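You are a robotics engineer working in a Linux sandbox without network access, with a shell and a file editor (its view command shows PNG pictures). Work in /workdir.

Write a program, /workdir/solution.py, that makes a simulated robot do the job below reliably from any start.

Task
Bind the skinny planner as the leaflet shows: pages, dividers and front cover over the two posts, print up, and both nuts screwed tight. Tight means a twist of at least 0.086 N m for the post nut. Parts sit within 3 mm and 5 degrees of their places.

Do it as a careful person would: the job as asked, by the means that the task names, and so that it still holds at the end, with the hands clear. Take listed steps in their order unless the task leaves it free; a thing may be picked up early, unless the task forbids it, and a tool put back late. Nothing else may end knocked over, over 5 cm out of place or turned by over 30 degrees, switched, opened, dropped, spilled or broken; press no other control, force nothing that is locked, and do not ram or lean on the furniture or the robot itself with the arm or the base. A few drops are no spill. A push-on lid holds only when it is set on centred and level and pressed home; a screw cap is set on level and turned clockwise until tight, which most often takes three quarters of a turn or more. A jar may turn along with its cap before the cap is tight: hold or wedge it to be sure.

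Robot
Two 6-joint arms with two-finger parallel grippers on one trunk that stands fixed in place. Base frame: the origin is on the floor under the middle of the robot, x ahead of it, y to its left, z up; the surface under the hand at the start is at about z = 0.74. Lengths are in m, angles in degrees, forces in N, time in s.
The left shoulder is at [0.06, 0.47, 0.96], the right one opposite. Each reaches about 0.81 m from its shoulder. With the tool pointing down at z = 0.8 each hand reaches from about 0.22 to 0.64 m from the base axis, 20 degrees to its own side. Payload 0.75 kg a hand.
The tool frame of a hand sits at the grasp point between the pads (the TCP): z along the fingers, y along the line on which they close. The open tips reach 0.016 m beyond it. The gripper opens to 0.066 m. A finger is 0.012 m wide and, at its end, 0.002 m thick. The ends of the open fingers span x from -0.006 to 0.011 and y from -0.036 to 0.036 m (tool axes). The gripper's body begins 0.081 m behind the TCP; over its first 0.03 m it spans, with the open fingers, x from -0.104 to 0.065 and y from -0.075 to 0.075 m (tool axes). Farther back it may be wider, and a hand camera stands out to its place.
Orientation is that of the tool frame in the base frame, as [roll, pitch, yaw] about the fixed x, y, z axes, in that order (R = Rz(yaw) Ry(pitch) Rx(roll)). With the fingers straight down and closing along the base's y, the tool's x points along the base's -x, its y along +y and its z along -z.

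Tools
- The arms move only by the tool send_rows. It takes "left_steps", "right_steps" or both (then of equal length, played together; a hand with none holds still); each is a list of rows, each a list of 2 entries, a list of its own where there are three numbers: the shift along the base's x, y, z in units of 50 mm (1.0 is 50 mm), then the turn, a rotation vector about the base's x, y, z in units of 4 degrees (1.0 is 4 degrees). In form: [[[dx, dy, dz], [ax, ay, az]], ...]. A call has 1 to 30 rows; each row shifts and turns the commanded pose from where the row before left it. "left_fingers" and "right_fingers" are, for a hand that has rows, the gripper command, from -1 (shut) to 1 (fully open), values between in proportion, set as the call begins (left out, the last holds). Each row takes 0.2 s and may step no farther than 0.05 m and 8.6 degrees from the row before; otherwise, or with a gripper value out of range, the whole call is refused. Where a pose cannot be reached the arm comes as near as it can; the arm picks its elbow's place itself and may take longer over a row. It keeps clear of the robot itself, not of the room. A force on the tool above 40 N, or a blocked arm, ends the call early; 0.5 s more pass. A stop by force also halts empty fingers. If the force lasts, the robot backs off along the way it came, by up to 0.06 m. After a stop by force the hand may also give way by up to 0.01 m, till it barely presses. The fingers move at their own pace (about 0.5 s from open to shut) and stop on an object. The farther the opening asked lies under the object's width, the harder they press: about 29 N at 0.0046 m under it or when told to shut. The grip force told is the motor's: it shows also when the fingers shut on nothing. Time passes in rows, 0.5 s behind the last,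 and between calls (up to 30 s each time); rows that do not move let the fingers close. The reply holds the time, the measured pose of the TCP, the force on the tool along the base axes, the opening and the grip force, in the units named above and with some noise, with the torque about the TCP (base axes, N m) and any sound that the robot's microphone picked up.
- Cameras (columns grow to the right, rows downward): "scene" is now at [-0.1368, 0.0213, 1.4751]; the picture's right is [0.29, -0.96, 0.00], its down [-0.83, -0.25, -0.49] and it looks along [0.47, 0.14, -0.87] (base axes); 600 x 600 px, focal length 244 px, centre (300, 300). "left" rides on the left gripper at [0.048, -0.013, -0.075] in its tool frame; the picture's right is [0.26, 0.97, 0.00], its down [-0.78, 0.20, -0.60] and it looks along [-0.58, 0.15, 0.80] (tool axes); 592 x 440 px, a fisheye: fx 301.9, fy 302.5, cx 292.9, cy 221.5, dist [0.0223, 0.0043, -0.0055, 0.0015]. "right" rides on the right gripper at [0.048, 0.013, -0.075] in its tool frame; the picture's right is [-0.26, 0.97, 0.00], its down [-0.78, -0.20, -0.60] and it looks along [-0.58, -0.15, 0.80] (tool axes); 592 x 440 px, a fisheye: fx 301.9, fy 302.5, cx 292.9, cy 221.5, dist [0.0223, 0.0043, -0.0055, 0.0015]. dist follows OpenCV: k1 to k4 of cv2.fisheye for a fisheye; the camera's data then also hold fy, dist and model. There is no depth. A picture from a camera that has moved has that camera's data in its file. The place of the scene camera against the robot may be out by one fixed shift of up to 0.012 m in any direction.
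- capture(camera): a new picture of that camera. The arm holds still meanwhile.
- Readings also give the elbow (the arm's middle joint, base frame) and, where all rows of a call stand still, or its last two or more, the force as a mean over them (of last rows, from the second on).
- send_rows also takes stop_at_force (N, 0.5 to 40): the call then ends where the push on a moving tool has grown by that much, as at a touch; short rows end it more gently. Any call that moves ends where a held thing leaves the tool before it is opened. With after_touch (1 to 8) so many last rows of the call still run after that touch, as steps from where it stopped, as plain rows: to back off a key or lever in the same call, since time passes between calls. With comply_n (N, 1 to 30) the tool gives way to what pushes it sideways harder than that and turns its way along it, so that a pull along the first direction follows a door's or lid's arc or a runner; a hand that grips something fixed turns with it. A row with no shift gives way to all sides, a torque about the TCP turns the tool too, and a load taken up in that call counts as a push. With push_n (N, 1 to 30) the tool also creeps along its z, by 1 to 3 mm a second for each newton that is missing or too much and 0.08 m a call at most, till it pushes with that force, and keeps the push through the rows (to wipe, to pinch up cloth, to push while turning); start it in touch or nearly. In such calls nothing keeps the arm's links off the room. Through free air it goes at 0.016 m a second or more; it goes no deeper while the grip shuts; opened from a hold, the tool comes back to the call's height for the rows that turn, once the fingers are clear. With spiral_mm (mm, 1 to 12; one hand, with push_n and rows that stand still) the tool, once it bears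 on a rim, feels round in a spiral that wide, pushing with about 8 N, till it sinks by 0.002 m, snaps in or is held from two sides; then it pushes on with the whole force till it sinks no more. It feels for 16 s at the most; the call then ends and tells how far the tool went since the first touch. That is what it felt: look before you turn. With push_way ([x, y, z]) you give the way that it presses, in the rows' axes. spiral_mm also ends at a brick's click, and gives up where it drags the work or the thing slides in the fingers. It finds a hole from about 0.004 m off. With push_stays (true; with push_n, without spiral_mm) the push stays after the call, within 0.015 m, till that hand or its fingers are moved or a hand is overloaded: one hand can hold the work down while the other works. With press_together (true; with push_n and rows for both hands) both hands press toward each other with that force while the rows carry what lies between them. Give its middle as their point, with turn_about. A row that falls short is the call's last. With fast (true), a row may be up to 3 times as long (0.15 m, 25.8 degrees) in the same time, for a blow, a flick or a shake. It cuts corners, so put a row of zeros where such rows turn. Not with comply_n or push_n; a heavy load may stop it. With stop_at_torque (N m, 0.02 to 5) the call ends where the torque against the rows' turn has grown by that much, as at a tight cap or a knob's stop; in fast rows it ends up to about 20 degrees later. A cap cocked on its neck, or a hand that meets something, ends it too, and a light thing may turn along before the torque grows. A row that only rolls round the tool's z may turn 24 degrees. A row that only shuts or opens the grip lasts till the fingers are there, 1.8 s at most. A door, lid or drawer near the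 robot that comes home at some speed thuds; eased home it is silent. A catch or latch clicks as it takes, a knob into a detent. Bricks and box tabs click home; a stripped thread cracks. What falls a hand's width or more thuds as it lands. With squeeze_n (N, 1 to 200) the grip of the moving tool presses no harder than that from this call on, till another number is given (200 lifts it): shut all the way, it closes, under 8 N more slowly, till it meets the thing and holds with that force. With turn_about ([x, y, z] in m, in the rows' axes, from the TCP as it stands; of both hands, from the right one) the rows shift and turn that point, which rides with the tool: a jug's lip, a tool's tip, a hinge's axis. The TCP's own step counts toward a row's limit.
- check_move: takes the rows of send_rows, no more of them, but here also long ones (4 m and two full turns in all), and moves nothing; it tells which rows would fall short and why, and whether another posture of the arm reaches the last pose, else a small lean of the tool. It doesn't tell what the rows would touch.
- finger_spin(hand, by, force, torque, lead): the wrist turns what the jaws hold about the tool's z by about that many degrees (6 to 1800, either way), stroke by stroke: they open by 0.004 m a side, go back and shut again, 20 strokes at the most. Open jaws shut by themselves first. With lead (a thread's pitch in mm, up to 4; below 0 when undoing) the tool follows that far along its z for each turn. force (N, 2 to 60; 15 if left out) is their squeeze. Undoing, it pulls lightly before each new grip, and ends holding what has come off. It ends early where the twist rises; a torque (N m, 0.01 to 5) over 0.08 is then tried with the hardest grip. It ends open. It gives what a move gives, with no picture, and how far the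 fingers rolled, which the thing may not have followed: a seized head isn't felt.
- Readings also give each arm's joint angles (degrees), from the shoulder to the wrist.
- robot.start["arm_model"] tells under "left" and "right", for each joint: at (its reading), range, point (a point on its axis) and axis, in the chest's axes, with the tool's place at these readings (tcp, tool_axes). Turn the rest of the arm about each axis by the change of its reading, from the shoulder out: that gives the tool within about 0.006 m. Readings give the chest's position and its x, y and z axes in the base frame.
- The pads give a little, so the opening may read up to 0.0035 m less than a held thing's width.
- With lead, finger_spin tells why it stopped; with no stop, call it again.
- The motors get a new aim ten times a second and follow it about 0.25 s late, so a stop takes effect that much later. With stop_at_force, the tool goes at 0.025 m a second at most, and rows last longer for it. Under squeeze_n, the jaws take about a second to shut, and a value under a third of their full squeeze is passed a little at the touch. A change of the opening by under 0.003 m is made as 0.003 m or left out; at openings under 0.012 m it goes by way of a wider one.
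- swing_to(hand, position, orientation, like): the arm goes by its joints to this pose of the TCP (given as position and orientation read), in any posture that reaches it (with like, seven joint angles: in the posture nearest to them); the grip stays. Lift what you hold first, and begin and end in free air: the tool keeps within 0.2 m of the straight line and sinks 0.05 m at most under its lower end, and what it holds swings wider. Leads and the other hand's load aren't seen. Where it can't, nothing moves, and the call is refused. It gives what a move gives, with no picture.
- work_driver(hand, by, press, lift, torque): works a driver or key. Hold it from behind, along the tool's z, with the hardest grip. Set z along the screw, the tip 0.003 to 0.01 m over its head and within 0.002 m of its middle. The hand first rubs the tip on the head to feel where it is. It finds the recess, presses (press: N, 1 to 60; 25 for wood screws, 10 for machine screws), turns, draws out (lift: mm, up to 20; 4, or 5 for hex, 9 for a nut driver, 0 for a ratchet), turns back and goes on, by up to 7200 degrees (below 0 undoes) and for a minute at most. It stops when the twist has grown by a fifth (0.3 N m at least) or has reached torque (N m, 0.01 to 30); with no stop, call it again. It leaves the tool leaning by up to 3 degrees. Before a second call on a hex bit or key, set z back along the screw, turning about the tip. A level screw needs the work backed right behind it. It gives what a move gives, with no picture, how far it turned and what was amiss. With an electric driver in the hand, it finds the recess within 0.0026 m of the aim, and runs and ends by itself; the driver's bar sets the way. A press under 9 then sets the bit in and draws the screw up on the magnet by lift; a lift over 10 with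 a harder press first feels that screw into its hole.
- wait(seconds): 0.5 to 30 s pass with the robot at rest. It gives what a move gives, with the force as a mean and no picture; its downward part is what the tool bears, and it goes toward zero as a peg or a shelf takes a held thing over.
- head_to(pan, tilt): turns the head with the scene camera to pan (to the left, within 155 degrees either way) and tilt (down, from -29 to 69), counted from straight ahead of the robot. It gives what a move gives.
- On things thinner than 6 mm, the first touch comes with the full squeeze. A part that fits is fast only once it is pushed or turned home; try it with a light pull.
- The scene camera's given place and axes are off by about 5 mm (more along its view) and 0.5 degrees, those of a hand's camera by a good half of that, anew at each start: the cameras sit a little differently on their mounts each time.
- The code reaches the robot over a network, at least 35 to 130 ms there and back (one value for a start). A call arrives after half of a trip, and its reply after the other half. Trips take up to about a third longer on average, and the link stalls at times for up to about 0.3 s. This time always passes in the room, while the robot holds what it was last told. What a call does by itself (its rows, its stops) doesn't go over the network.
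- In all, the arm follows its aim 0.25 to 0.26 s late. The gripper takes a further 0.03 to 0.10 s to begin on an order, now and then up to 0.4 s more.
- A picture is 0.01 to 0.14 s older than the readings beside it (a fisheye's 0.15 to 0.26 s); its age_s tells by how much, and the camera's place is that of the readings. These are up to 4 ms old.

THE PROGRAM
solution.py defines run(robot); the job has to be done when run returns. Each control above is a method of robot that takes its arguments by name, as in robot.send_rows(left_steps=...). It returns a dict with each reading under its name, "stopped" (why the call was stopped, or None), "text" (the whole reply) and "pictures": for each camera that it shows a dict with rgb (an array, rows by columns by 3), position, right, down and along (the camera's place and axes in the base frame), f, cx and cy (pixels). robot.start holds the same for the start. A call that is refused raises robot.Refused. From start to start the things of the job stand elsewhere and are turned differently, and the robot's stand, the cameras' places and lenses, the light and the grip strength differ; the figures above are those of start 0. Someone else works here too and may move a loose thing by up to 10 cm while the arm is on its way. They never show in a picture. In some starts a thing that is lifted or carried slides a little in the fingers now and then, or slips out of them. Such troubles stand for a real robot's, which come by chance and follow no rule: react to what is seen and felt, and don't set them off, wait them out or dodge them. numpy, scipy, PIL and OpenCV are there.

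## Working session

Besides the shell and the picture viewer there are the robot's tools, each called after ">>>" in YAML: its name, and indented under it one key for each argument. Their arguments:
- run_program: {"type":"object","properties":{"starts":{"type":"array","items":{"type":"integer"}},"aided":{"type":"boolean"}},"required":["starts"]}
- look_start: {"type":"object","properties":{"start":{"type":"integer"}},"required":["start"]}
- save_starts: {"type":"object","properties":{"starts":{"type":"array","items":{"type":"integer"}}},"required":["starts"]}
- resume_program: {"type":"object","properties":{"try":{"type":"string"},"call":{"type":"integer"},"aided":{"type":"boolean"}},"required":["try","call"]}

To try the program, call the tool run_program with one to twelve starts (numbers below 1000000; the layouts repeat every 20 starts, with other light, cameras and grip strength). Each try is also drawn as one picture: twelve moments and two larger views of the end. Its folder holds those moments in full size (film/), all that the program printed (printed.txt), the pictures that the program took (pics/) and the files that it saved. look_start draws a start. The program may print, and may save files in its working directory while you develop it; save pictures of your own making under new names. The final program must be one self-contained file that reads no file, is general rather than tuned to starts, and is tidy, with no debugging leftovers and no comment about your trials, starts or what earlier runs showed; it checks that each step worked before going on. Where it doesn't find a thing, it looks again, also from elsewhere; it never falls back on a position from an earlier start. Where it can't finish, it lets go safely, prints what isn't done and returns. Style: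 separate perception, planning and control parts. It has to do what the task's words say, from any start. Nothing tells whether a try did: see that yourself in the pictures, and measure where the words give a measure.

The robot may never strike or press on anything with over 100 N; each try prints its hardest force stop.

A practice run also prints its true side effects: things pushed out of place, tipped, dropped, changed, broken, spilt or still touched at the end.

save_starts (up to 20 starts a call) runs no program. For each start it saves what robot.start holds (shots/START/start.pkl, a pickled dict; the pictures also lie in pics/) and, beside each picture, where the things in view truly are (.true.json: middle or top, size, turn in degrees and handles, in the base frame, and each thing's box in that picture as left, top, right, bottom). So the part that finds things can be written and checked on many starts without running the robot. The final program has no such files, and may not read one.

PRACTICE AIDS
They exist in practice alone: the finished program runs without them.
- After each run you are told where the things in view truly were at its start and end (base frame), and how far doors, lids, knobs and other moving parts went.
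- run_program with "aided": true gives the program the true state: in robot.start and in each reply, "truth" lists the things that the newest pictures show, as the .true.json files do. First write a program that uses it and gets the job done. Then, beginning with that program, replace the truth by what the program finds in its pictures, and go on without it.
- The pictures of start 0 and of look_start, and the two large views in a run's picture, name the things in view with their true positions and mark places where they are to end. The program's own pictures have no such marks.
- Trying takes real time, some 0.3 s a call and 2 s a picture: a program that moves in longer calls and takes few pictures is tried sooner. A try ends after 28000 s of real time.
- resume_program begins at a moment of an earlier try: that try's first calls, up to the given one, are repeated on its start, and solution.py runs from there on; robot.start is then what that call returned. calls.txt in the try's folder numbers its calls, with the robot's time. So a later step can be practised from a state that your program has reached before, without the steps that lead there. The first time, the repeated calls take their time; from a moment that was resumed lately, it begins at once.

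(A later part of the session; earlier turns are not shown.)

>>> run_program:
  starts: [200,202,203,205,7,9,210,214,217,219,301,318]
  aided: true

```text
start 200: the program ran to its end; ended at 2001 s after 1237 calls; force stops 0; side effects: pl front is still touched; pl nut1 is still touched; picture: runs/022_start200/film.png
truly, at the start (base frame, m): back cover middle [0.342, 0.254, 0.757], turned -20.0 degrees; note page block middle [0.325, 0.515, 0.76], turned -92.0 degrees; teal tab divider middle [0.344, -0.141, 0.759], turned -95.0 degrees; week page block middle [0.322, 0.429, 0.76], turned -92.0 degrees; orange tab divider middle [0.358, 0.031, 0.759], turned -95.0 degrees; month page block middle [0.327, 0.601, 0.76], turned -92.0 degrees; striped front cover middle [0.345, -0.055, 0.759], turned -95.0 degrees; post nut middle [0.227, 0.422, 0.751], turned -62.0 degrees; post nut middle [0.241, -0.046, 0.751], turned 85.0 degrees; cover tray middle [0.33, -0.053, 0.749], turned -95.0 degrees; planner leaflet middle [0.645, 0.236, 0.873], turned -100.0 degrees; folded teal t-shirt middle [0.53, -0.405, 0.771], turned -89.0 degrees; page tray middle [0.31, 0.515, 0.749], turned -92.0 degrees; folded teal t-shirt middle [0.54, -0.401, 0.75], turned -91.0 degrees
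truly, at the end (base frame, m): back cover middle [0.318, 0.354, 0.757], turned 170.0 degrees; teal tab divider middle [0.316, 0.349, 0.749], turned 170.0 degrees; orange tab divider middle [0.317, 0.349, 0.757], turned 170.0 degrees; striped front cover middle [0.318, 0.354, 0.765], turned 170.0 degrees; post nut middle [0.329, 0.315, 0.771], turned -149.0 degrees; page tray middle [0.309, 0.547, 0.749], turned -91.0 degrees; planner leaflet middle [0.645, 0.236, 0.873], turned -100.0 degrees; folded teal t-shirt middle [0.53, -0.405, 0.771], turned -89.0 degrees; folded teal t-shirt middle [0.54, -0.401, 0.75], turned -91.0 degrees; cover tray middle [0.33, -0.053, 0.749], turned -95.0 degrees
Setback: the week pages sits askew between the fingers.
Setback: the left arm fell short (stopped in row 4 (left hand): the held thing left the tool; the commanded pose is now the measured one).
Setback: the fingers didn't close on the week pages.
Setback: the left arm fell short (stopped in row 3 (left hand): the held thing left the tool; the commanded pose is now the measured one).
Setback: the fingers didn't close on the week pages.
Setback: the orange divider sits askew between the fingers.
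Setback: the fingers didn't close on the nut on its post.
Setback: the fingers didn't close on the nut on its post.
Setback: the fingers didn't close on the nut on its post.
ABORTED by dev cap

start 202: the program ran to its end; ended at 1853 s after 1216 calls; force stops 0; side effects: none; picture: runs/022_start202/film.png
truly, at the start (base frame, m): back cover middle [0.418, 0.195, 0.757], turned -165.0 degrees; note page block middle [0.325, 0.487, 0.76], turned -88.0 degrees; teal tab divider middle [0.361, -0.145, 0.759], turned -93.0 degrees; week page block middle [0.328, 0.401, 0.76], turned -88.0 degrees; orange tab divider middle [0.371, 0.027, 0.759], turned -93.0 degrees; month page block middle [0.322, 0.573, 0.76], turned -88.0 degrees; striped front cover middle [0.36, -0.059, 0.759], turned -93.0 degrees; post nut middle [0.241, 0.453, 0.751], turned 52.0 degrees; post nut middle [0.255, -0.053, 0.751], turned 87.0 degrees; cover tray middle [0.345, -0.058, 0.749], turned -93.0 degrees; planner leaflet middle [0.634, 0.226, 0.873], turned -85.0 degrees; folded teal t-shirt middle [0.53, -0.404, 0.771], turned -89.0 degrees; folded teal t-shirt middle [0.54, -0.4, 0.75], turned -91.0 degrees; page tray middle [0.31, 0.487, 0.749], turned -88.0 degrees
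truly, at the end (base frame, m): back cover middle [0.362, 0.296, 0.757], turned 22.0 degrees; teal tab divider middle [0.359, 0.301, 0.749], turned 22.0 degrees; orange tab divider middle [0.359, 0.301, 0.757], turned 22.0 degrees; striped front cover middle [0.361, 0.296, 0.765], turned 22.0 degrees; post nut middle [0.358, 0.255, 0.772], turned -169.0 degrees; post nut middle [0.332, 0.322, 0.772], turned -114.0 degrees; page tray middle [0.309, 0.507, 0.749], turned -87.0 degrees; folded teal t-shirt middle [0.53, -0.404, 0.771], turned -89.0 degrees; folded teal t-shirt middle [0.54, -0.4, 0.75], turned -91.0 degrees; planner leaflet middle [0.634, 0.226, 0.873], turned -85.0 degrees; cover tray middle [0.345, -0.057, 0.749], turned -94.0 degrees
Setback: the nut isn't between the fingers.
Setback: the nut isn't between the fingers.
Setback: the nut isn't between the fingers.
Setback: the nut isn't between the fingers.
The planner is bound and both nuts are tight.

start 203: the program ran to its end; ended at 1803 s after 1109 calls; force stops 0; side effects: none; picture: runs/022_start203/film.png
truly, at the start (base frame, m): back cover middle [0.391, 0.192, 0.757], turned -122.0 degrees; note page block middle [0.388, 0.49, 0.76], turned -91.0 degrees; teal tab divider middle [0.412, -0.163, 0.759], turned -82.0 degrees; week page block middle [0.387, 0.404, 0.76], turned -91.0 degrees; orange tab divider middle [0.389, 0.008, 0.759], turned -82.0 degrees; month page block middle [0.39, 0.576, 0.76], turned -91.0 degrees; striped front cover middle [0.395, -0.078, 0.759], turned -82.0 degrees; post nut middle [0.294, 0.419, 0.751], turned 158.0 degrees; post nut middle [0.291, -0.093, 0.751], turned 98.0 degrees; cover tray middle [0.38, -0.08, 0.749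], turned -82.0 degrees
truly, at the end (base frame, m): back cover middle [0.431, 0.26, 0.757], turned 126.0 degrees; note page block middle [0.431, 0.26, 0.745], turned 126.0 degrees; teal tab divider middle [0.426, 0.257, 0.749], turned 126.0 degrees; orange tab divider middle [0.427, 0.257, 0.757], turned 126.0 degrees; month page block middle [0.432, 0.26, 0.761], turned 126.0 degrees; striped front cover middle [0.432, 0.26, 0.765], turned 126.0 degrees; post nut middle [0.471, 0.266, 0.772], turned 23.0 degrees; post nut middle [0.412, 0.224, 0.772], turned -124.0 degrees; page tray middle [0.373, 0.49, 0.749], turned -91.0 degrees; folded teal t-shirt middle [0.58, -0.455, 0.771], turned -89.0 degrees; folded teal t-shirt middle [0.59, -0.451, 0.75], turned -91.0 degrees; cover tray middle [0.38, -0.08, 0.749], turned -82.0 degrees
The planner is bound and both nuts are tight.

start 205: the program ran to its end; ended at 1887 s after 1147 calls; force stops 0; side effects: none; picture: runs/022_start205/film.png
truly, at the start (base frame, m): back cover middle [0.462, 0.265, 0.757], turned 32.0 degrees; note page block middle [0.44, 0.489, 0.76], turned -90.0 degrees; teal tab divider middle [0.426, -0.152, 0.759], turned -95.0 degrees; week page block middle [0.44, 0.403, 0.76], turned -90.0 degrees; orange tab divider middle [0.441, 0.02, 0.759], turned -95.0 degrees; month page block middle [0.44, 0.575, 0.76], turned -90.0 degrees; striped front cover middle [0.428, -0.065, 0.759], turned -95.0 degrees; post nut middle [0.335, 0.489, 0.751], turned 90.0 degrees; post nut middle [0.324, -0.057, 0.751], turned 85.0 degrees; cover tray middle [0.413, -0.064, 0.749], turned -95.0 degrees; page tray middle [0.425, 0.489, 0.749], turned -90.0 degrees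; planner leaflet middle [0.734, 0.23, 0.873], turned -87.0 degrees
truly, at the end (base frame, m): back cover middle [0.38, 0.367, 0.757], turned -118.0 degrees; teal tab divider middle [0.384, 0.364, 0.749], turned -118.0 degrees; week page block middle [0.379, 0.367, 0.753], turned -118.0 degrees; orange tab divider middle [0.384, 0.364, 0.757], turned -118.0 degrees; month page block middle [0.379, 0.367, 0.761], turned -118.0 degrees; striped front cover middle [0.379, 0.367, 0.765], turned -118.0 degrees; post nut middle [0.357, 0.4, 0.772], turned -73.0 degrees; post nut middle [0.42, 0.367, 0.772], turned 51.0 degrees; page tray middle [0.434, 0.541, 0.749], turned -96.0 degrees; folded teal t-shirt middle [0.63, -0.405, 0.771], turned -89.0 degrees; folded teal t-shirt middle [0.64, -0.401, 0.75], turned -91.0 degrees; cover tray middle [0.408, -0.063, 0.749], turned -95.0 degrees
The planner is bound and both nuts are tight.

start 7: the program ran to its end; ended at 1587 s after 1034 calls; force stops 0; side effects: none; picture: runs/022_start7/film.png
truly, at the start (base frame, m): back cover middle [0.446, 0.244, 0.757], turned -100.0 degrees; note page block middle [0.41, 0.509, 0.76], turned -87.0 degrees; teal tab divider middle [0.385, -0.057, 0.759], turned -95.0 degrees; week page block middle [0.413, 0.424, 0.76], turned -87.0 degrees; orange tab divider middle [0.401, 0.114, 0.759], turned -95.0 degrees; month page block middle [0.406, 0.595, 0.76], turned -87.0 degrees; striped front cover middle [0.388, 0.029, 0.759], turned -95.0 degrees; post nut middle [0.313, 0.419, 0.751], turned 38.0 degrees; post nut middle [0.283, 0.039, 0.751], turned 85.0 degrees; cover tray middle [0.373, 0.031, 0.749], turned -95.0 degrees; page tray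 middle [0.395, 0.509, 0.749], turned -87.0 degrees; planner leaflet middle [0.657, 0.283, 0.873], turned -89.0 degrees; folded teal t-shirt middle [0.58, -0.355, 0.771], turned -89.0 degrees; folded teal t-shirt middle [0.59, -0.351, 0.75], turned -91.0 degrees
truly, at the end (base frame, m): back cover middle [0.405, 0.333, 0.757], turned -178.0 degrees; teal tab divider middle [0.406, 0.327, 0.749], turned -178.0 degrees; week page block middle [0.405, 0.333, 0.753], turned -178.0 degrees; orange tab divider middle [0.406, 0.327, 0.757], turned -178.0 degrees; month page block middle [0.405, 0.333, 0.761], turned -178.0 degrees; striped front cover middle [0.405, 0.334, 0.765], turned -178.0 degrees; post nut middle [0.422, 0.37, 0.772], turned -62.0 degrees; post nut middle [0.425, 0.298, 0.772], turned -75.0 degrees; page tray middle [0.393, 0.522, 0.749], turned -88.0 degrees; folded teal t-shirt middle [0.58, -0.355, 0.771], turned -89.0 degrees; folded teal t-shirt middle [0.59, -0.351, 0.75], turned -91.0 degrees; planner leaflet middle [0.657, 0.283, 0.873], turned -89.0 degrees; cover tray middle [0.373, 0.031, 0.749], turned -95.0 degrees
Setback: the nut isn't between the fingers.
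The planner is bound and both nuts are tight.

start 9: the program ran to its end; ended at 1760 s after 1141 calls; force stops 0; side effects: none; picture: runs/022_start9/film.png
truly, at the start (base frame, m): back cover middle [0.38, 0.185, 0.757], turned -117.0 degrees; note page block middle [0.391, 0.454, 0.76], turned -90.0 degrees; teal tab divider middle [0.41, -0.107, 0.759], turned -90.0 degrees; week page block middle [0.391, 0.368, 0.76], turned -90.0 degrees; orange tab divider middle [0.411, 0.065, 0.759], turned -90.0 degrees; month page block middle [0.391, 0.54, 0.76], turned -90.0 degrees; striped front cover middle [0.405, -0.021, 0.759], turned -90.0 degrees; post nut middle [0.271, 0.42, 0.751], turned -90.0 degrees; post nut middle [0.3, -0.02, 0.751], turned 90.0 degrees; planner leaflet middle [0.66, 0.222, 0.873], turned -85.0 degrees; page tray middle [0.376, 0.454, 0.749], turned -90.0 degrees; cover tray middle [0.39, -0.021, 0.749], turned -90.0 degrees
truly, at the end (base frame, m): back cover middle [0.325, 0.314, 0.757], turned 133.0 degrees; teal tab divider middle [0.32, 0.31, 0.749], turned 133.0 degrees; week page block middle [0.325, 0.313, 0.753], turned 133.0 degrees; orange tab divider middle [0.321, 0.312, 0.757], turned 133.0 degrees; month page block middle [0.325, 0.316, 0.761], turned 133.0 degrees; striped front cover middle [0.325, 0.316, 0.765], turned 133.0 degrees; post nut middle [0.363, 0.326, 0.772], turned 144.0 degrees; post nut middle [0.311, 0.276, 0.772], turned -91.0 degrees; page tray middle [0.381, 0.505, 0.749], turned -97.0 degrees; folded teal t-shirt middle [0.58, -0.405, 0.771], turned -89.0 degrees; folded teal t-shirt middle [0.59, -0.401, 0.75], turned -91.0 degrees; planner leaflet middle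 [0.66, 0.222, 0.873], turned -85.0 degrees
Setback: the fingers didn't get down round the front cover.
Setback: the nut isn't between the fingers.
Setback: the nut isn't between the fingers.
Setback: the nut isn't between the fingers.
Setback: the nut isn't between the fingers.
Setback: the nut isn't between the fingers.
The planner is bound and both nuts are tight.

start 210: the program ran to its end; ended at 1411 s after 835 calls; force stops 0; side effects: pl front is still touched; picture: runs/022_start210/film.png
truly, at the start (base frame, m): back cover middle [0.379, 0.146, 0.757], turned 172.0 degrees; note page block middle [0.391, 0.451, 0.76], turned -82.0 degrees; teal tab divider middle [0.422, -0.257, 0.759], turned -83.0 degrees; week page block middle [0.404, 0.366, 0.76], turned -82.0 degrees; orange tab divider middle [0.402, -0.086, 0.759], turned -83.0 degrees; month page block middle [0.378, 0.536, 0.76], turned -82.0 degrees; striped front cover middle [0.406, -0.172, 0.759], turned -83.0 degrees; post nut middle [0.31, 0.418, 0.751], turned -95.0 degrees; post nut middle [0.302, -0.185, 0.751], turned 97.0 degrees; cover tray middle [0.391, -0.174, 0.749], turned -83.0 degrees; folded teal t-shirt middle [0.58, -0.505, 0.771], turned -89.0 degrees; folded teal t-shirt middle [0.59, -0.501, 0.75], turned -91.0 degrees
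truly, at the end (base frame, m): back cover middle [0.361, 0.263, 0.759], turned 21.0 degrees; note page block middle [0.36, 0.264, 0.747], turned 22.0 degrees; week page block middle [0.36, 0.263, 0.755], turned 21.0 degrees; orange tab divider middle [0.358, 0.267, 0.759], turned 21.0 degrees; month page block middle [0.36, 0.263, 0.762], turned 19.0 degrees; striped front cover middle [0.36, 0.263, 0.766], turned 19.0 degrees; post nut middle [0.356, 0.223, 0.772], turned 56.0 degrees; post nut middle [0.331, 0.29, 0.777], turned 175.0 degrees; page tray middle [0.374, 0.462, 0.749], turned -84.0 degrees; cover tray middle [0.391, -0.172, 0.749], turned -84.0 degrees; planner leaflet middle [0.7, 0.136, 0.873], turned -95.0 degrees; folded teal t-shirt middle [0.58, -0.505, 0.771], turned -89.0 degrees; folded teal t-shirt middle [0.59, -0.501, 0.75], turned -91.0 degrees
Setback: the left arm fell short (stopped in row 7 (left hand): the held thing left the tool; the commanded pose is now the measured one).
Setback: the left arm fell short (stopped in row 10 (left hand): the held thing left the tool; the commanded pose is now the measured one).
Setback: the nut isn't between the fingers.
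Setback: the nut isn't between the fingers.
Setback: the nut isn't between the fingers.
Setback: the nut isn't in the fingers as it was taken.
Setback: the nut isn't between the fingers.
Setback: the nut isn't between the fingers.
Setback: the planner isn't where it was.
Setback: the nut isn't between the fingers.
ABORTED by dev cap

start 214: the program ran to its end; ended at 1470 s after 1211 calls; force stops 1, the hardest at 56 N; side effects: none; picture: runs/022_start214/film.png
truly, at the start (base frame, m): back cover middle [0.301, 0.241, 0.757], turned -95.0 degrees; note page block middle [0.351, 0.458, 0.76], turned -81.0 degrees; teal tab divider middle [0.374, -0.176, 0.759], turned -84.0 degrees; week page block middle [0.365, 0.374, 0.76], turned -81.0 degrees; orange tab divider middle [0.356, -0.005, 0.759], turned -84.0 degrees; month page block middle [0.338, 0.543, 0.76], turned -81.0 degrees; striped front cover middle [0.359, -0.091, 0.759], turned -84.0 degrees; post nut middle [0.246, 0.371, 0.751], turned -147.0 degrees; post nut middle [0.255, -0.101, 0.751], turned 96.0 degrees; cover tray middle [0.345, -0.093, 0.749], turned -84.0 degrees; planner leaflet middle [0.613, 0.23, 0.873], turned -90.0 degrees; page tray middle [0.336, 0.456, 0.749], turned -81.0 degrees; folded teal t-shirt middle [0.53, -0.405, 0.771], turned -89.0 degrees; folded teal t-shirt middle [0.54, -0.401, 0.75], turned -91.0 degrees
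truly, at the end (base frame, m): back cover middle [0.289, 0.244, 0.757], turned -94.0 degrees; note page block middle [0.289, 0.243, 0.745], turned -93.0 degrees; teal tab divider middle [0.294, 0.243, 0.749], turned -94.0 degrees; week page block middle [0.29, 0.244, 0.753], turned -94.0 degrees; orange tab divider middle [0.295, 0.243, 0.757], turned -94.0 degrees; month page block middle [0.289, 0.244, 0.761], turned -94.0 degrees; striped front cover middle [0.289, 0.245, 0.765], turned -94.0 degrees; post nut middle [0.246, 0.371, 0.751], turned -147.0 degrees; post nut middle [0.255, -0.101, 0.751], turned 96.0 degrees; page tray middle [0.336, 0.456, 0.749], turned -81.0 degrees; folded teal t-shirt middle [0.53, -0.405, 0.771], turned -89.0 degrees; folded teal t-shirt middle [0.54, -0.401, 0.75], turned -91.0 degrees; cover tray middle [0.345, -0.093, 0.749], turned -84.0 degrees
Setback: the week pages sits askew between the fingers.
Setback: the left arm fell short (stopped in row 7 (left hand): the force on the tool passed its limit at 56 N (the readings are from after the stop); the commanded pose is now the measured one).
Setback: the nut can't be found or reached.
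Setback: the nut can't be found or reached.
Setback: the nut can't be found or reached.
Setback: the nut can't be found or reached.
Setback: the nut can't be found or reached.
Setback: the nut can't be found or reached.
Setback: the nut can't be found or reached.
Not done: nut 1 not tight, nut 2 not tight.

start 217: the program ran to its end; ended at 1863 s after 1223 calls; force stops 0; side effects: none; picture: runs/022_start217/film.png
truly, at the start (base frame, m): back cover middle [0.413, 0.135, 0.757], turned 41.0 degrees; note page block middle [0.458, 0.387, 0.76], turned -98.0 degrees; teal tab divider middle [0.447, -0.224, 0.759], turned -88.0 degrees; week page block middle [0.446, 0.302, 0.76], turned -98.0 degrees; orange tab divider middle [0.441, -0.052, 0.759], turned -88.0 degrees; month page block middle [0.47, 0.472, 0.76], turned -98.0 degrees; striped front cover middle [0.438, -0.138, 0.759], turned -88.0 degrees; post nut middle [0.354, 0.402, 0.751], turned 82.0 degrees; post nut middle [0.323, -0.125, 0.751], turned 136.0 degrees; cover tray middle [0.423, -0.138, 0.749], turned -88.0 degrees; planner leaflet middle [0.719, 0.126, 0.873], turned -91.0 degrees; page tray middle [0.443, 0.389, 0.749], turned -98.0 degrees
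truly, at the end (base frame, m): back cover middle [0.305, 0.276, 0.757], turned -144.0 degrees; teal tab divider middle [0.307, 0.272, 0.749], turned -145.0 degrees; week page block middle [0.304, 0.276, 0.753], turned -145.0 degrees; orange tab divider middle [0.307, 0.272, 0.757], turned -145.0 degrees; month page block middle [0.304, 0.276, 0.761], turned -145.0 degrees; striped front cover middle [0.304, 0.277, 0.765], turned -145.0 degrees; post nut middle [0.299, 0.316, 0.772], turned -166.0 degrees; post nut middle [0.341, 0.258, 0.772], turned -121.0 degrees; page tray middle [0.471, 0.418, 0.749], turned -104.0 degrees; cover tray middle [0.423, -0.138, 0.749], turned -88.0 degrees; folded teal t-shirt middle [0.63, -0.504, 0.771], turned -89.0 degrees; folded teal t-shirt middle [0.64, -0.5, 0.75], turned -91.0 degrees
Setback: the nut isn't between the fingers.
The planner is bound and both nuts are tight.

start 219: the program ran to its end; ended at 1898 s after 1287 calls; force stops 0; side effects: none; picture: runs/022_start219/film.png
truly, at the start (base frame, m): back cover middle [0.351, 0.135, 0.757], turned -24.0 degrees; note page block middle [0.399, 0.5, 0.76], turned -101.0 degrees; teal tab divider middle [0.422, -0.191, 0.759], turned -92.0 degrees; week page block middle [0.383, 0.415, 0.76], turned -101.0 degrees; orange tab divider middle [0.429, -0.019, 0.759], turned -92.0 degrees; month page block middle [0.414, 0.584, 0.76], turned -101.0 degrees; striped front cover middle [0.42, -0.105, 0.759], turned -92.0 degrees; post nut middle [0.295, 0.519, 0.751], turned 79.0 degrees; post nut middle [0.315, -0.101, 0.751], turned 88.0 degrees; cover tray middle [0.405, -0.104, 0.749], turned -92.0 degrees; folded teal t-shirt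 middle [0.58, -0.454, 0.771], turned -89.0 degrees; folded teal t-shirt middle [0.59, -0.45, 0.75], turned -91.0 degrees
truly, at the end (base frame, m): back cover middle [0.333, 0.158, 0.757], turned -76.0 degrees; note page block middle [0.334, 0.158, 0.745], turned -76.0 degrees; teal tab divider middle [0.339, 0.158, 0.749], turned -77.0 degrees; week page block middle [0.334, 0.157, 0.753], turned -77.0 degrees; orange tab divider middle [0.339, 0.158, 0.757], turned -76.0 degrees; month page block middle [0.334, 0.157, 0.761], turned -76.0 degrees; striped front cover middle [0.334, 0.157, 0.765], turned -76.0 degrees; post nut middle [0.311, -0.03, 0.751], turned 88.0 degrees; page tray middle [0.384, 0.503, 0.749], turned -101.0 degrees; folded teal t-shirt middle [0.58, -0.454, 0.771], turned -89.0 degrees; folded teal t-shirt middle [0.59, -0.45, 0.75], turned -91.0 degrees; cover tray middle [0.405, -0.104, 0.749], turned -92.0 degrees
Setback: the nut can't be found or reached.
Setback: the nut can't be found or reached.
Setback: the nut can't be found or reached.
Setback: the nut can't be found or reached.
Setback: the nut can't be found or reached.
Setback: the nut can't be found or reached.
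Setback: the nut can't be found or reached.
Setback: the nut can't be found or reached.
Not done: nut 2 not tight.

start 301: the program ran to its end; ended at 2001 s after 1277 calls; force stops 0; side effects: none; picture: runs/022_start301/film.png
truly, at the start (base frame, m): back cover middle [0.438, 0.241, 0.757], turned 125.0 degrees; note page block middle [0.387, 0.572, 0.76], turned -97.0 degrees; teal tab divider middle [0.385, -0.123, 0.759], turned -87.0 degrees; week page block middle [0.377, 0.486, 0.76], turned -97.0 degrees; orange tab divider middle [0.376, 0.049, 0.759], turned -87.0 degrees; month page block middle [0.398, 0.657, 0.76], turned -97.0 degrees; striped front cover middle [0.375, -0.037, 0.759], turned -87.0 degrees; post nut middle [0.285, 0.523, 0.751], turned -22.0 degrees; post nut middle [0.287, -0.032, 0.751], turned 138.0 degrees; cover tray middle [0.36, -0.038, 0.749], turned -87.0 degrees; planner leaflet middle [0.686, 0.274, 0.873], turned -82.0 degrees; page tray middle [0.372, 0.573, 0.749], turned -97.0 degrees; folded teal t-shirt middle [0.58, -0.354, 0.771], turned -89.0 degrees
truly, at the end (base frame, m): back cover middle [0.291, 0.399, 0.757], turned -154.0 degrees; note page block middle [0.292, 0.399, 0.745], turned -154.0 degrees; teal tab divider middle [0.294, 0.393, 0.749], turned -154.0 degrees; week page block middle [0.292, 0.399, 0.753], turned -154.0 degrees; orange tab divider middle [0.294, 0.394, 0.757], turned -154.0 degrees; month page block middle [0.292, 0.399, 0.761], turned -154.0 degrees; striped front cover middle [0.292, 0.399, 0.765], turned -154.0 degrees; post nut middle [0.323, 0.375, 0.772], turned 158.0 degrees; page tray middle [0.375, 0.584, 0.749], turned -99.0 degrees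; planner leaflet middle [0.686, 0.274, 0.873], turned -82.0 degrees; folded teal t-shirt middle [0.58, -0.354, 0.771], turned -89.0 degrees; folded teal t-shirt middle [0.59, -0.35, 0.75], turned -91.0 degrees; cover tray middle [0.36, -0.038, 0.749], turned -87.0 degrees
Setback: the front cover didn't go onto the posts.
Setback: the nut isn't between the fingers.
Setback: the fingers didn't get down round the nut.
Setback: the nut isn't between the fingers.
Setback: the nut isn't between the fingers.
ABORTED by dev cap

start 318: the program ran to its end; ended at 1661 s after 1046 calls; force stops 0; side effects: none; picture: runs/022_start318/film.png
truly, at the start (base frame, m): back cover middle [0.358, 0.273, 0.757], turned 101.0 degrees; note page block middle [0.344, 0.522, 0.76], turned -95.0 degrees; teal tab divider middle [0.358, -0.051, 0.759], turned -83.0 degrees; week page block middle [0.336, 0.437, 0.76], turned -95.0 degrees; orange tab divider middle [0.339, 0.119, 0.759], turned -83.0 degrees; month page block middle [0.351, 0.608, 0.76], turned -95.0 degrees; striped front cover middle [0.343, 0.033, 0.759], turned -83.0 degrees; post nut middle [0.251, 0.413, 0.751], turned 177.0 degrees; post nut middle [0.248, 0.033, 0.751], turned -97.0 degrees; cover tray middle [0.328, 0.032, 0.749], turned -83.0 degrees; planner leaflet middle [0.636, 0.291, 0.873], turned -93.0 degrees; page tray middle [0.329, 0.524, 0.749], turned -95.0 degrees
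truly, at the end (base frame, m): back cover middle [0.319, 0.328, 0.757], turned -49.0 degrees; teal tab divider middle [0.323, 0.333, 0.749], turned -48.0 degrees; orange tab divider middle [0.323, 0.333, 0.757], turned -49.0 degrees; striped front cover middle [0.319, 0.329, 0.765], turned -49.0 degrees; post nut middle [0.28, 0.318, 0.772], turned 116.0 degrees; post nut middle [0.334, 0.366, 0.772], turned 79.0 degrees; page tray middle [0.332, 0.525, 0.749], turned -94.0 degrees; folded teal t-shirt middle [0.53, -0.355, 0.771], turned -89.0 degrees; folded teal t-shirt middle [0.54, -0.351, 0.75], turned -91.0 degrees; planner leaflet middle [0.636, 0.291, 0.873], turned -93.0 degrees; cover tray middle [0.328, 0.032, 0.749], turned -83.0 degrees
Setback: the nut isn't in the fingers as it was taken.
The planner is bound and both nuts are tight.
```

```bash
cd /workdir; python dev/nv2.py 022_start203 | cut -c1-140
```

```text
p71 > fit_nut 0
p73 [] 270/270 t.06 p10 - L1889 z88.5>87.5 w13.7>13.7 F7.6>5.0 T0.17 | nut  b(379,196|-31) 
p74 MODE free
p76 [2.4 1.1] 21/22 t.06 p0 - L1867 z88.7>88.5 w13.7>13.7 F0.6>-0.7 T0.14 | nut +21 b(379,196|-31) 
p77 [1.3 -1.] 270/270 t.06 p8 - L1596 z87.3>86.4 w13.7>13.7 F3.5>4.8 T0.11 | nut +271 b(377,196|-31) 
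p78 [2.6 -0.7] 270/270 t.06 p8 - L1326 z86.0>85.2 w13.7>13.7 F2.9>4.4 T0.19 | nut +270 b(375,198|-32) 
p79 [0.3 0.2] 270/270 t.06 p8 - L1057 z86.6>85.9 w13.7>13.7 F4.1>3.6 T0.10 | nut +271 b(373,199|-32) 
p80 [1.4 0.1] 270/270 t.06 p8 - L786 z87.5>86.8 w13.7>13.7 F4.7>4.0 T0.08 | nut +271 b(371,199|-32) 
p81 [1.6 1.2] 270/270 t.06 p8 - L516 z86.8>86.1 w13.7>13.7 F3.9>3.6 T0.08 | nut +269 b(369,201|-33) 
p83 [0.9 -1.1] 270/270 t.06 p8 - L245 z87.3>86.7 w13.7>13.7 F2.3>2.0 T-0.12 | nut +271 b(365,203|-33) 
p84 MODE B
p84 [0.8 2.7] 155/156 t.06 p8 - L90 z88.0>87.2 w13.7>13.7 F2.3>2.4 T0.05 | nut +154 b(366,204|-35) 
p87 [2.3 2.] 30/30 t.09 p15 - L62 z82.7>82.8 w13.8>13.7 F11.1>11.4 T0.08 | nut +24 b(365,204|-36) 
p88 [2.1 -1.4] 30/30 t.09 p15 - L32 z82.7>82.9 w13.7>13.7 F9.1>12.0 T0.18 | nut +27 b(365,204|-37) 
p90 [0. 0.7] 27/30 t.09 p15 STOP L6 z82.6>82.7 w13.7>13.7 F11.8>1.8 T-0.23 | nut +25 b(365,203|-37) 
p94 [-0.9 2.4] 30/30 t.09 p15 - L-24 z82.7>82.8 w13.5>13.5 F11.1>10.5 T0.16 | nut +29 b(362,201|-37) 
p96 [-0.7 -1.] 30/30 t.09 p15 - L-54 z82.9>82.8 w13.5>13.5 F12.4>11.7 T0.16 | nut +31 b(363,201|-37) 
p98 [1.3 1.2] 30/30 t.12 p15 - L-84 z82.9>82.6 w13.7>13.7 F10.2>11.5 T0.21 | nut +29 b(362,200|-38) 
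p101 [0.1 1.1] 30/30 t.15 p15 - L-113 z82.9>82.7 w13.7>13.7 F11.6>13.3 T0.18 | nut +29 b(360,202|-39) 
p103 [2.6 -1.7] 30/30 t.30 p15 - L-144 z83.0>82.8 w13.7>13.7 F9.2>12.8 T0.09 | nut +29 b(362,200|-41) 
p108 > fit_nut 1
p117 = wiggle left -> None z790.3
p119 [-0.4 0.6] 269/270 t.06 p10 - L1890 z87.3>85.9 w13.7>13.7 F6.3>6.5 T0.03 | nut  b(362,200|-41) 
p123 [3.1 -0.3] 268/270 t.06 p8 - L1622 z85.8>84.5 w13.7>13.7 F5.6>8.3 T0.10 | nut +0 +268 b(361,202|-42) 
p124 [1.8 -1.7] 269/270 t.06 p8 - L1354 z87.0>85.5 w13.7>13.7 F4.5>5.1 T0.05 | nut +0 +263 b(363,208|-49) 
p125 [1.1 -0.1] 269/270 t.06 p8 - L1092 z87.8>86.5 w13.7>13.7 F4.4>8.7 T0.10 | nut +0 +265 b(364,213|-54) 
p129 [2.6 1.6] 268/270 t.06 p8 - L828 z87.5>86.2 w13.7>13.7 F5.0>6.6 T0.12 | nut -1 +264 b(368,218|-59) 
p131 [1.4 -0.6] 268/270 t.06 p8 - L564 z87.3>86.0 w13.7>13.7 F4.5>6.2 T0.12 | nut +1 +260 b(373,227|-69) 
p134 [1.9 0.7] 269/270 t.06 p8 - L305 z87.9>86.4 w13.7>13.7 F5.2>7.2 T0.11 | nut +0 +267 b(375,232|-72) 
p137 MODE B
p137 [2.6 0.1] 216/218 t.06 p8 - L92 z87.4>86.2 w13.7>13.7 F4.6>9.4 T0.12 | nut -1 +213 b(376,238|-77) 
p139 [0.6 2.] 29/30 t.09 p10 - L67 z83.3>83.3 w13.8>13.8 F6.9>8.0 T0.17 | nut +0 +26 b(379,243|-80) 
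p142 [2.4 0.2] 29/30 t.09 p10 - L41 z82.7>82.5 w13.7>13.7 F5.1>6.8 T0.13 | nut  b(380,247|-84) 
p143 [2.2 1.6] 29/30 t.09 p10 - L16 z82.4>82.3 w13.7>13.7 F6.2>7.1 T0.12 | nut +0 +25 b(384,247|-89) 
p146 [2. 0.4] 28/30 t.09 p10 - L-7 z82.8>82.8 w13.8>13.8 F6.2>7.2 T0.19 | nut  b(386,248|269) 
p148 [2.8 -0.5] 29/30 t.09 p10 - L-33 z82.8>82.4 w13.8>13.8 F7.8>7.5 T0.20 | nut  b(386,249|267) 
p149 [0.2 -1.5] 28/30 t.09 p10 - L-61 z82.9>82.5 w13.8>13.8 F7.2>7.9 T0.09 | nut  b(398,255|250) 
p151 [2.5 0.2] 29/30 t.12 p14 - L-73 z82.4>82.4 w13.7>13.7 F9.6>10.4 T0.22 | nut  b(403,257|246) 
p153 [-0.3 1.1] 28/30 t.15 p14 - L-97 z82.4>82.3 w13.5>13.5 F9.1>12.5 T0.24 | nut  b(403,257|243) 
p156 [1.6 -0.2] 28/30 t.30 p14 - L-123 z82.3>82.2 w13.7>13.7 F12.7>13.8 T0.27 | nut +30 b(404,255|243) 
p159 [0.2 0.8] 28/30 t.30 p14 - L-151 z82.2>82.1 w13.7>13.8 F9.4>10.1 T0.14 | nut +29 b(404,253|241) 
p162 [0.1 0.7] 28/30 t.30 p14 - L-178 z82.7>82.1 w13.8>13.8 F11.8>13.1 T0.25 | nut +28 b(404,252|240) 
p164 [1.1 -0.4] 29/30 t.30 p14 - L-206 z82.0>82.1 w13.8>13.8 F11.8>12.7 T0.19 | nut +28 b(404,254|239) 
p165 [-0.4 0.2] 23/30 t.12 p14 STOP L-229 z82.0>82.1 w13.9>13.8 F13.2>1.3 T-0.18 | nut +22 b(403,253|239) 
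p167 [-0.2 0.8] 30/30 t.30 p14 - L-260 z82.1>82.0 w13.7>13.7 F12.1>13.9 T0.14 | nut +20 b(403,254|239) 
p169 [0.4 0.8] 30/30 t.30 p14 - L-291 z82.0>82.0 w13.7>13.8 F10.2>12.1 T0.16 | nut +11 b(404,255|238) 
p171 [-1.2 -0.1] 30/30 t.30 p14 - L-320 z81.9>82.0 w13.8>13.3 F12.2>14.2 T0.12 | nut +0 b(407,256|236) 
p172 [-1.1 0.4] 30/30 t.12 p14 - L-349 z82.2>82.0 w13.8>13.0 F7.1>11.6 T0.23 | nut  b(414,257|231) 
p174 [0.7 -0.7] 30/30 t.30 p14 - L-374 z82.2>81.9 w13.8>13.7 F7.7>11.6 T0.19 | nut  b(417,259|227) 
p175 [-0.8 1.2] 30/30 t.30 p14 - L-401 z82.6>82.0 w13.8>13.5 F8.7>10.9 T0.11 | nut  b(419,258|224) 
p176 [1.1 0.4] 30/30 t.30 p14 - L-429 z81.9>81.9 w13.8>13.2 F9.5>11.3 T0.20 | nut +0 b(422,256|222) 
p178 [-0.1 -1.8] 16/30 t.12 p14 STOP L-443 z81.9>82.3 w13.8>13.7 F9.7>1.5 T-0.28 | nut +0 b(424,261|222) 
p182 [-0.4 0.8] 22/30 t.15 p14 STOP L-465 z81.8>81.8 w13.8>13.7 F12.2>1.7 T-0.16 | nut  b(431,260|216) 
p187 PRINT The planner is bound and both nuts are tight.
```

```bash
cd /workdir && python dev/nv2.py 022_start7 | cut -c1-140 | sed 's/ w1[0-9.]*>1[0-9.]*//'
```

```text
p69 > fit_nut 0
p72 [] 270/270 t.06 p10 - L1889 z88.8>87.8 F7.2>7.0 T0.17 | nut  b(442,248|-10) 
p74 MODE free
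p78 [1.8 0.3] 21/22 t.06 p0 - L1868 z86.4>86.5 F-0.1>-1.6 T0.16 | nut +21 b(439,250|-10) 
p80 [0.9 0.2] 269/270 t.06 p8 - L1598 z87.6>86.8 F5.0>3.7 T0.18 | nut +271 b(437,252|-11) 
p82 [-0.5 -0.2] 270/270 t.06 p8 - L1330 z87.9>87.1 F4.6>2.8 T0.13 | nut +271 b(435,252|-12) 
p84 [2. 1.4] 270/270 t.06 p8 - L1060 z87.6>86.8 F5.3>4.2 T0.20 | nut +269 b(435,252|-13) 
p86 [0.1 -1.2] 270/270 t.06 p8 - L791 z87.4>86.3 F3.6>2.8 T0.16 | nut +270 b(433,252|-13) 
p88 [1.3 1.1] 270/270 t.06 p8 - L520 z87.2>86.4 F5.1>5.0 T0.10 | nut +269 b(432,254|-14) 
p90 [0.8 -0.2] 270/270 t.06 p8 - L250 z87.3>86.6 F3.6>3.9 T0.13 | nut +270 b(429,254|-14) 
p92 MODE B
p92 [2.2 1.4] 161/161 t.06 p8 - L89 z87.3>86.9 F3.7>2.9 T0.10 | nut +160 b(427,256|-16) 
p96 [-0.2 -0.4] 29/30 t.09 p10 - L61 z82.9>82.6 F5.6>6.1 T0.20 | nut +30 b(425,256|-17) 
p98 [-0.5 0.8] 29/30 t.09 p10 - L32 z82.6>82.5 F6.5>6.0 T0.25 | nut +30 b(425,256|-17) 
p100 [0.9 0.2] 30/30 t.09 p10 - L2 z82.4>82.6 F3.8>7.1 T0.11 | nut +29 b(424,257|-19) 
p102 [0.8 2.3] 29/30 t.09 p10 - L-26 z82.6>82.5 F4.3>7.5 T0.20 | nut +30 b(423,257|-19) 
p106 [-1.4 -1.1] 29/30 t.09 p10 - L-54 z82.5>82.4 F6.1>6.6 T0.25 | nut +29 b(421,257|-20) 
p107 [1.2 -0.3] 29/30 t.12 p10 - L-83 z82.3>82.3 F7.0>7.1 T0.27 | nut +29 b(419,258|-21) 
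p111 [-1. -1.2] 30/30 t.15 p10 - L-112 z82.7>82.5 F7.5>6.4 T0.28 | nut +29 b(417,258|-23) 
p113 [1.3 -0.4] 29/30 t.30 p10 - L-139 z82.7>82.4 F6.5>7.5 T0.22 | nut +28 b(415,260|-26) 
p119 > fit_nut 1
p123 = wiggle left -> None z790.5
p123 [-0.3 -0.6] 269/270 t.06 p10 - L1890 z90.6>89.7 F6.1>7.8 T0.14 | nut  b(411,260|-26) 
p129 [0.6 0.7] 269/270 t.06 p8 - L1620 z86.6>86.0 F5.0>5.3 T0.19 | nut +0 +271 b(409,262|-28) 
p131 [0.6 1.5] 269/270 t.06 p8 - L1353 z87.5>87.1 F5.6>5.2 T0.21 | nut +0 +270 b(406,264|-29) 
p132 [-0.7 1.6] 269/270 t.06 p8 - L1084 z87.7>86.7 F5.0>4.5 T0.22 | nut +0 +270 b(403,268|-31) 
p136 [2. 1.2] 269/270 t.06 p8 - L816 z86.9>85.8 F3.1>5.6 T0.21 | nut +0 +251 b(406,289|-52) 
p140 [1.1 0.2] 269/270 t.06 p8 - L568 z87.3>86.1 F4.1>5.4 T0.13 | nut +0 +262 b(405,298|-59) 
p143 [1.3 1.] 269/270 t.06 p8 - L305 z87.8>87.1 F3.4>5.5 T0.14 | nut +0 +265 b(405,305|-64) 
p145 MODE B
p145 [0.9 -0.] 221/220 t.06 p8 - L89 z86.9>86.4 F4.8>6.1 T0.21 | nut -1 +218 b(400,310|-67) 
p146 !the nut isn't between the fingers.
p146 > fit_nut 1
p147 MODE B
p149 [0.7 0.] 29/30 t.09 p15 - L62 z82.6>82.5 F14.0>13.6 T0.23 | nut +1 +29 b(400,313|-68) 
p152 [1.8 0.1] 29/30 t.09 p15 - L33 z82.7>82.6 F13.2>12.3 T0.19 | nut +0 +29 b(398,314|-69) 
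p154 [2. 0.8] 29/30 t.09 p15 - L5 z82.5>82.4 F12.3>10.6 T0.14 | nut -1 +28 b(398,315|-71) 
p155 [1.8 -1.6] 30/30 t.09 p15 - L-22 z82.3>82.1 F13.5>12.9 T0.21 | nut +1 +29 b(395,315|-72)  TRAY+3
p156 [3.6 0.1] 28/30 t.09 p15 - L-50 z82.3>82.3 F13.6>11.5 T0.28 | nut +0 +29 b(395,316|-74) 
p157 [1.5 -0.3] 29/30 t.12 p15 - L-78 z82.4>82.3 F12.5>12.0 T0.16 | nut -1 +28 b(394,319|-76) 
p159 [0.9 1.7] 29/30 t.15 p15 - L-106 z82.3>82.3 F10.5>11.8 T0.18 | nut +1 +30 b(395,318|-78) 
p160 [1.4 -1.2] 29/30 t.30 p15 - L-133 z82.3>82.2 F10.0>12.1 T0.18 | nut -1 +29 b(393,321|-80)  TRAY+6
p161 [1.4 2.9] 30/30 t.30 p15 - L-162 z82.1>82.3 F10.3>10.5 T0.17 | nut +0 +30 b(395,320|-83) 
p165 [0.2 1.7] 30/30 t.30 p15 - L-189 z82.3>82.2 F11.4>12.9 T0.23 | nut +0 +29 b(395,319|-84) 
p168 [0.5 0.1] 29/30 t.30 p15 - L-218 z82.2>82.1 F12.1>12.3 T0.16 | nut +0 +30 b(394,320|-85) 
p170 [2.1 -0.1] 29/30 t.12 p15 - L-246 z82.1>81.9 F10.1>13.8 T0.27 | nut -2 +24 b(394,321|-88) 
p171 [1.4 -1.9] 29/30 t.30 p15 - L-273 z82.0>82.0 F7.5>9.5 T0.23 | nut -2 +0 b(392,324|269) 
p172 [1.7 1.2] 29/30 t.30 p15 - L-300 z81.7>81.8 F12.1>11.5 T0.31 | nut -1 +0 b(393,325|267) 
p175 [0.1 1.2] 29/30 t.30 p15 - L-327 z81.8>81.7 F11.9>11.9 T0.42 | nut -1 +0 b(394,324|265) 
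p178 [0.3 0.6] 22/30 t.12 p15 STOP L-348 z82.0>82.0 F11.7>2.6 T-0.18 | nut -1 +1 b(397,325|266) 
p180 [-0.3 -0.8] 30/30 t.30 p15 - L-379 z81.6>81.8 F12.7>14.8 T0.36 | nut +0 -1 b(398,328|267)  TRAY+9
p183 [-0.3 1.] 29/30 t.30 p15 - L-410 z82.1>81.9 F11.6>15.5 T0.34 | nut -1 +0 b(400,328|-90) 
p185 [1.6 0.9] 30/30 t.30 p15 - L-443 z82.1>82.1 F8.2>11.5 T0.21 | nut -2 +0 b(401,330|-89) 
p186 [-1.3 2.1] 30/30 t.12 p15 STOP L-474 z82.2>82.0 F11.0>3.2 T0.03 | nut -1 +0 b(404,331|-88) 
p188 [-0.8 -1.1] 29/30 t.15 p15 - L-504 z81.9>81.7 F13.2>15.8 T0.35 | nut -2 +1 b(405,333|-88)  TRAY+13
p193 PRINT The planner is bound and both nuts are tight.
```

```bash
cd /workdir && for r in 202 205 9 217 301 318 219 200; do echo "== $r"; python dev/nv2.py 022_start$r | grep -E "/30 |fit_nut" | sed -E 's/^p[0-9]+ \[[^]]*\] //; s/ z[0-9.]+>[0-9.]+ w[0-9.]+>[0-9.]+//; s/ T-?[0-9.]+ \| nut/ /; s/b\([0-9]+,[0-9]+\|(-?[0-9]+)\).*/y\1/; s/F-?[0-9.]+>(-?[0-9]+)\.[0-9]/F\1/; s/^[0-9]+\/30 //; s/ - / /; s/ p[0-9]+//; s/STOP/S/; s/^p[0-9]+ > fit_nut/\nNUT/; s/  +/ /g' | tr '\n' ';' | sed 's/;NUT/\nNUT/g; s/t\.//g' ; echo; done; ls runs | grep -E "^01[2-6]"
```

```text
== 202

NUT 0;
NUT 0;
NUT 0;09 L71 F9 +30 y183;09 L41 F7 +29 y182;09 L11 F8 +30 y182;09 L-16 F6 +29 y180;09 L-45 F4 +25 y177;09 L-72 F6 +25 y176;12 L-100 F8 +27 y173;15 L-128 F9 +28 y171;30 L-155 F6 +29 y170;
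NUT 1;09 L61 F11 +30 y153;09 S L32 F2 y151;09 L3 F13 y152;09 S L-10 F2 +12 y151;09 L-39 F13 +29 y151;09 L-70 F10 +26 y150;12 L-100 F7 +31 y151;15 L-131 F8 +28 y150;30 L-160 F11 +29 y150;30 L-191 F10 +30 y149;30 L-221 F7 +28 y148;30 L-251 F5 y145;12 S L-273 F3 y144;
NUT 1;
NUT 1;30 L-303 F11 y132;12 S L-312 F1 +0 -1 y131;30 L-341 F15 -1 +1 y123;30 L-365 F16 -1 +0 y116;30 L-388 F14 -1 +0 y111;12 S L-389 F3 -1 -1 y111;15 S L-393 F4 +0 -1 y112;
== 205

NUT 0;09 L62 F13 +30 y114;09 L33 F13 +28 y113;09 L3 F14 +22 y112;09 L-24 F13 +28 y111;09 L-52 F12 +27 y108;12 L-79 F12 +28 y107;15 L-106 F13 +31 y106;30 L-135 F12 +29 y106;
NUT 1;09 L83 F6 +0 +29 y26;09 L54 F4 +0 +29 y25;09 L26 F5 +0 +27 y22;09 L0 F5 +0 +23 y15;09 L-22 F7 +0 +26 y12;09 L-48 F5 -2 +24 y6;12 L-72 F7 +0 +28 y3;15 L-98 F7 +0 +29 y1;30 L-127 F7 +0 +30 y0;30 L-156 F5 +0 +30 y0;30 L-186 F7 -2 +30 y2;30 L-217 F4 +0 +29 y0;12 L-246 F6 +0 +30 y0;30 L-275 F5 -1 +0 y-2;30 L-303 F7 +0 +22 y-2;30 L-332 F6 -3 +0 y-9;12 L-355 F4 -2 -1 y-10;30 L-384 F7 +2 +0 y-11;30 L-412 F5 -1 +1 y-21;30 L-430 F11 -1 +0 y-24;12 S L-443 F2 -1 -1 y-25;15 L-472 F12 +1 +0 y-28;
== 9

NUT 0;
NUT 0;09 L64 F4 +29 y-58;09 L35 F6 +31 y-58;09 L6 F4 +29 y-58;09 L-22 F5 +28 y-60;09 L-50 F4 +28 y-60;12 L-81 F4 +27 y-61;15 L-110 F4 +25 y-63;30 L-139 F2 +26 y-65;
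NUT 1;
NUT 1;
NUT 1;
NUT 1;
NUT 1;09 L61 F12 +30 y247;09 L33 F12 +28 y246;09 L3 F9 +28 y244;09 L-24 F10 +23 y242;09 L-52 F12 +28 y241;12 L-80 F12 +28 y241;15 L-110 F13 +29 y242;30 L-141 F11 +30 y241;30 L-170 F9 +29 y242;30 L-200 F10 +30 y241;30 L-227 F10 +29 y239;12 L-255 F8 +25 y234;30 L-280 F10 +24 y233;30 L-309 F11 +1 y232;30 L-335 F12 +0 y232;12 S L-350 F1 y230;30 L-380 F13 +1 y229;30 L-409 F14 +0 y227;30 L-437 F13 +0 y226;12 S L-464 F2 y225;15 S L-481 F2 y223;
== 217

NUT 0;09 L63 F14 +27 y92;09 L34 F14 +29 y92;09 L5 F13 +29 y90;09 L-21 F13 +29 y91;09 L-52 F11 +29 y89;12 L-81 F13 +29 y87;15 L-109 F12 +29 y87;30 L-139 F12 +30 y85;
NUT 1;
NUT 1;09 L73 F6 +0 +27 y-10;09 L47 F7 +0 +30 y-10;09 L17 F4 +0 +29 y-10;09 L-11 F7 +0 +29 y-11;09 L-39 F7 +0 +30 y-10;09 L-69 F6 +0 +27 y-11;12 L-98 F5 -1 +29 y-10;15 L-129 F5 -1 +27 y-11;30 L-158 F2 +0 +24 y-12;30 L-186 F4 +0 +26 y-13;30 L-214 F5 -1 +28 y-14;30 L-243 F5 -1 +28 y-15;12 L-272 F3 +1 +1 y-23;30 L-292 F9 +0 +28 y-23;30 L-322 F5 +2 +11 y-25;30 L-350 F7 -1 -1 y-33;12 S L-358 F0 +1 +1 y-31;30 L-390 F9 +1 +0 y-35;30 L-417 F11 -1 -1 y-42;30 L-440 F8 -1 +1 y-53;12 S L-436 F2 y-53;15 L-465 F16 y-54;
== 301

NUT 0;
NUT 0;09 L67 F10 +28 y155;09 L40 F8 +28 y152;09 L13 F6 +28 y151;09 L-15 F7 +25 y146;09 L-39 F9 +28 y144;09 L-66 F6 +29 y142;12 L-95 F8 +27 y139;15 L-120 F6 +28 y136;30 L-147 F6 +29 y134;
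NUT 1;
NUT 1;
NUT 1;
NUT 1;09 L58 F7 -3 +30 y-55;09 L28 F6 -1 +30 y-54;09 L-3 F7 +1 +32 y-52;09 L-34 F4 +0 +30 y-52;09 L-63 F7 -1 +29 y-53;12 L-93 F4 +0 +29 y-53;15 L-124 F3 +0 +30 y-53;30 L-154 F3 +0 +7 y-59;30 L-177 F7 -1 +29 y-58;30 L-210 F4 +0 +28 y-59;30 L-238 F8 +0 +29 y-60;12 L-267 F8 -1 +28 y-61;30 L-298 F10 +0 +29 y-60;30 L-329 F11 -1 +15 y-61;30 L-359 F10 -1 +1 y-62;
== 318

NUT 0;
NUT 0;09 L62 F5 +30 y134;09 L33 F8 +28 y132;09 L6 F6 +27 y129;09 L-19 F5 +25 y124;09 L-43 F5 +29 y123;09 L-71 F8 +27 y122;12 L-100 F9 +24 y118;15 L-126 F6 +27 y116;30 L-154 F6 +28 y113;
NUT 1;09 L65 F9 -1 +29 y91;09 L34 F11 +0 +24 y87;09 L8 F10 -1 +28 y86;09 L-20 F10 +0 +29 y87;09 L-49 F11 +0 +27 y87;12 L-79 F10 -1 +29 y87;15 L-109 F9 +0 +30 y87;30 L-139 F6 +0 +30 y87;30 L-168 F7 +0 +30 y87;30 L-198 F6 -1 +28 y86;30 L-227 F7 +0 +30 y86;12 L-257 F7 -1 +29 y85;30 L-285 F9 -1 +27 y85;30 L-313 F9 -1 -1 y81;30 L-339 F7 -1 +0 y75;12 L-362 F9 -1 +1 y73;30 L-389 F10 +0 +0 y70;30 L-415 F9 -1 +0 y65;30 L-440 F8 +1 +0 y53;12 S L-442 F2 -1 -2 y51;15 L-471 F15 -1 +2 y41;
== 219

NUT 0;09 L62 F6 +29 y22;09 L33 F6 +27 y20;09 L4 F8 +30 y19;09 L-24 F7 +29 y19;09 L-54 F8 +28 y18;12 L-83 F9 +29 y17;15 L-113 F7 +30 y17;30 L-142 F7 +27 y14;
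NUT 1;
NUT 1;
NUT 1;
NUT 1;
NUT 1;
NUT 1;
NUT 1;
NUT 1;
== 200

NUT 0;09 L68 F7 +28 y21;09 L39 F8 +28 y21;09 L10 F4 +30 y22;09 L-19 F3 +19 y13;09 L-41 F3 +7 y-7;09 L-50 F9 +27 y-7;12 L-82 F7 +29 y-9;15 L-110 F5 +30 y-9;30 L-140 F7 +31 y-9;
NUT 1;09 L69 F3 -1 +28 y-44;= turn_nut 0/30 t0.090 ERR left 69;
NUT 1;09 L39 F7 -1 +28 y-46;09 L11 F8 +0 +25 y-51;= turn_nut 0/30 t0.090 ERR left 16;
NUT 1;09 S L-8 F-0 +0 +20 y-55;09 L-34 F4 +0 +25 y-60;09 L-59 F4 +0 +0 y-85;= turn_nut 0/30 t0.120 ERR left -34;
NUT 1;15 L-65 F11 +0 +28 y-83;30 L-96 F16 +0 +28 y-84;30 L-125 F15 +0 +29 y-85;30 L-155 F11 +0 +28 y-87;30 L-184 F8 +0 +29 y-88;12 L-212 F8 +0 +29 y-89;30 L-242 F7 +0 +29 y269;30 L-271 F9 -1 -1 y261;30 L-294 F8 +0 +23 y259;= turn_nut 0/30 t0.120 ERR left -293 z779.0 w13.4 F[-0.8 -0.4 7.7] T0.01;
012_start8
013_start8
014_start28
014_start8
015_start28
015_start48
015_start68
015_start8
016_start0
```

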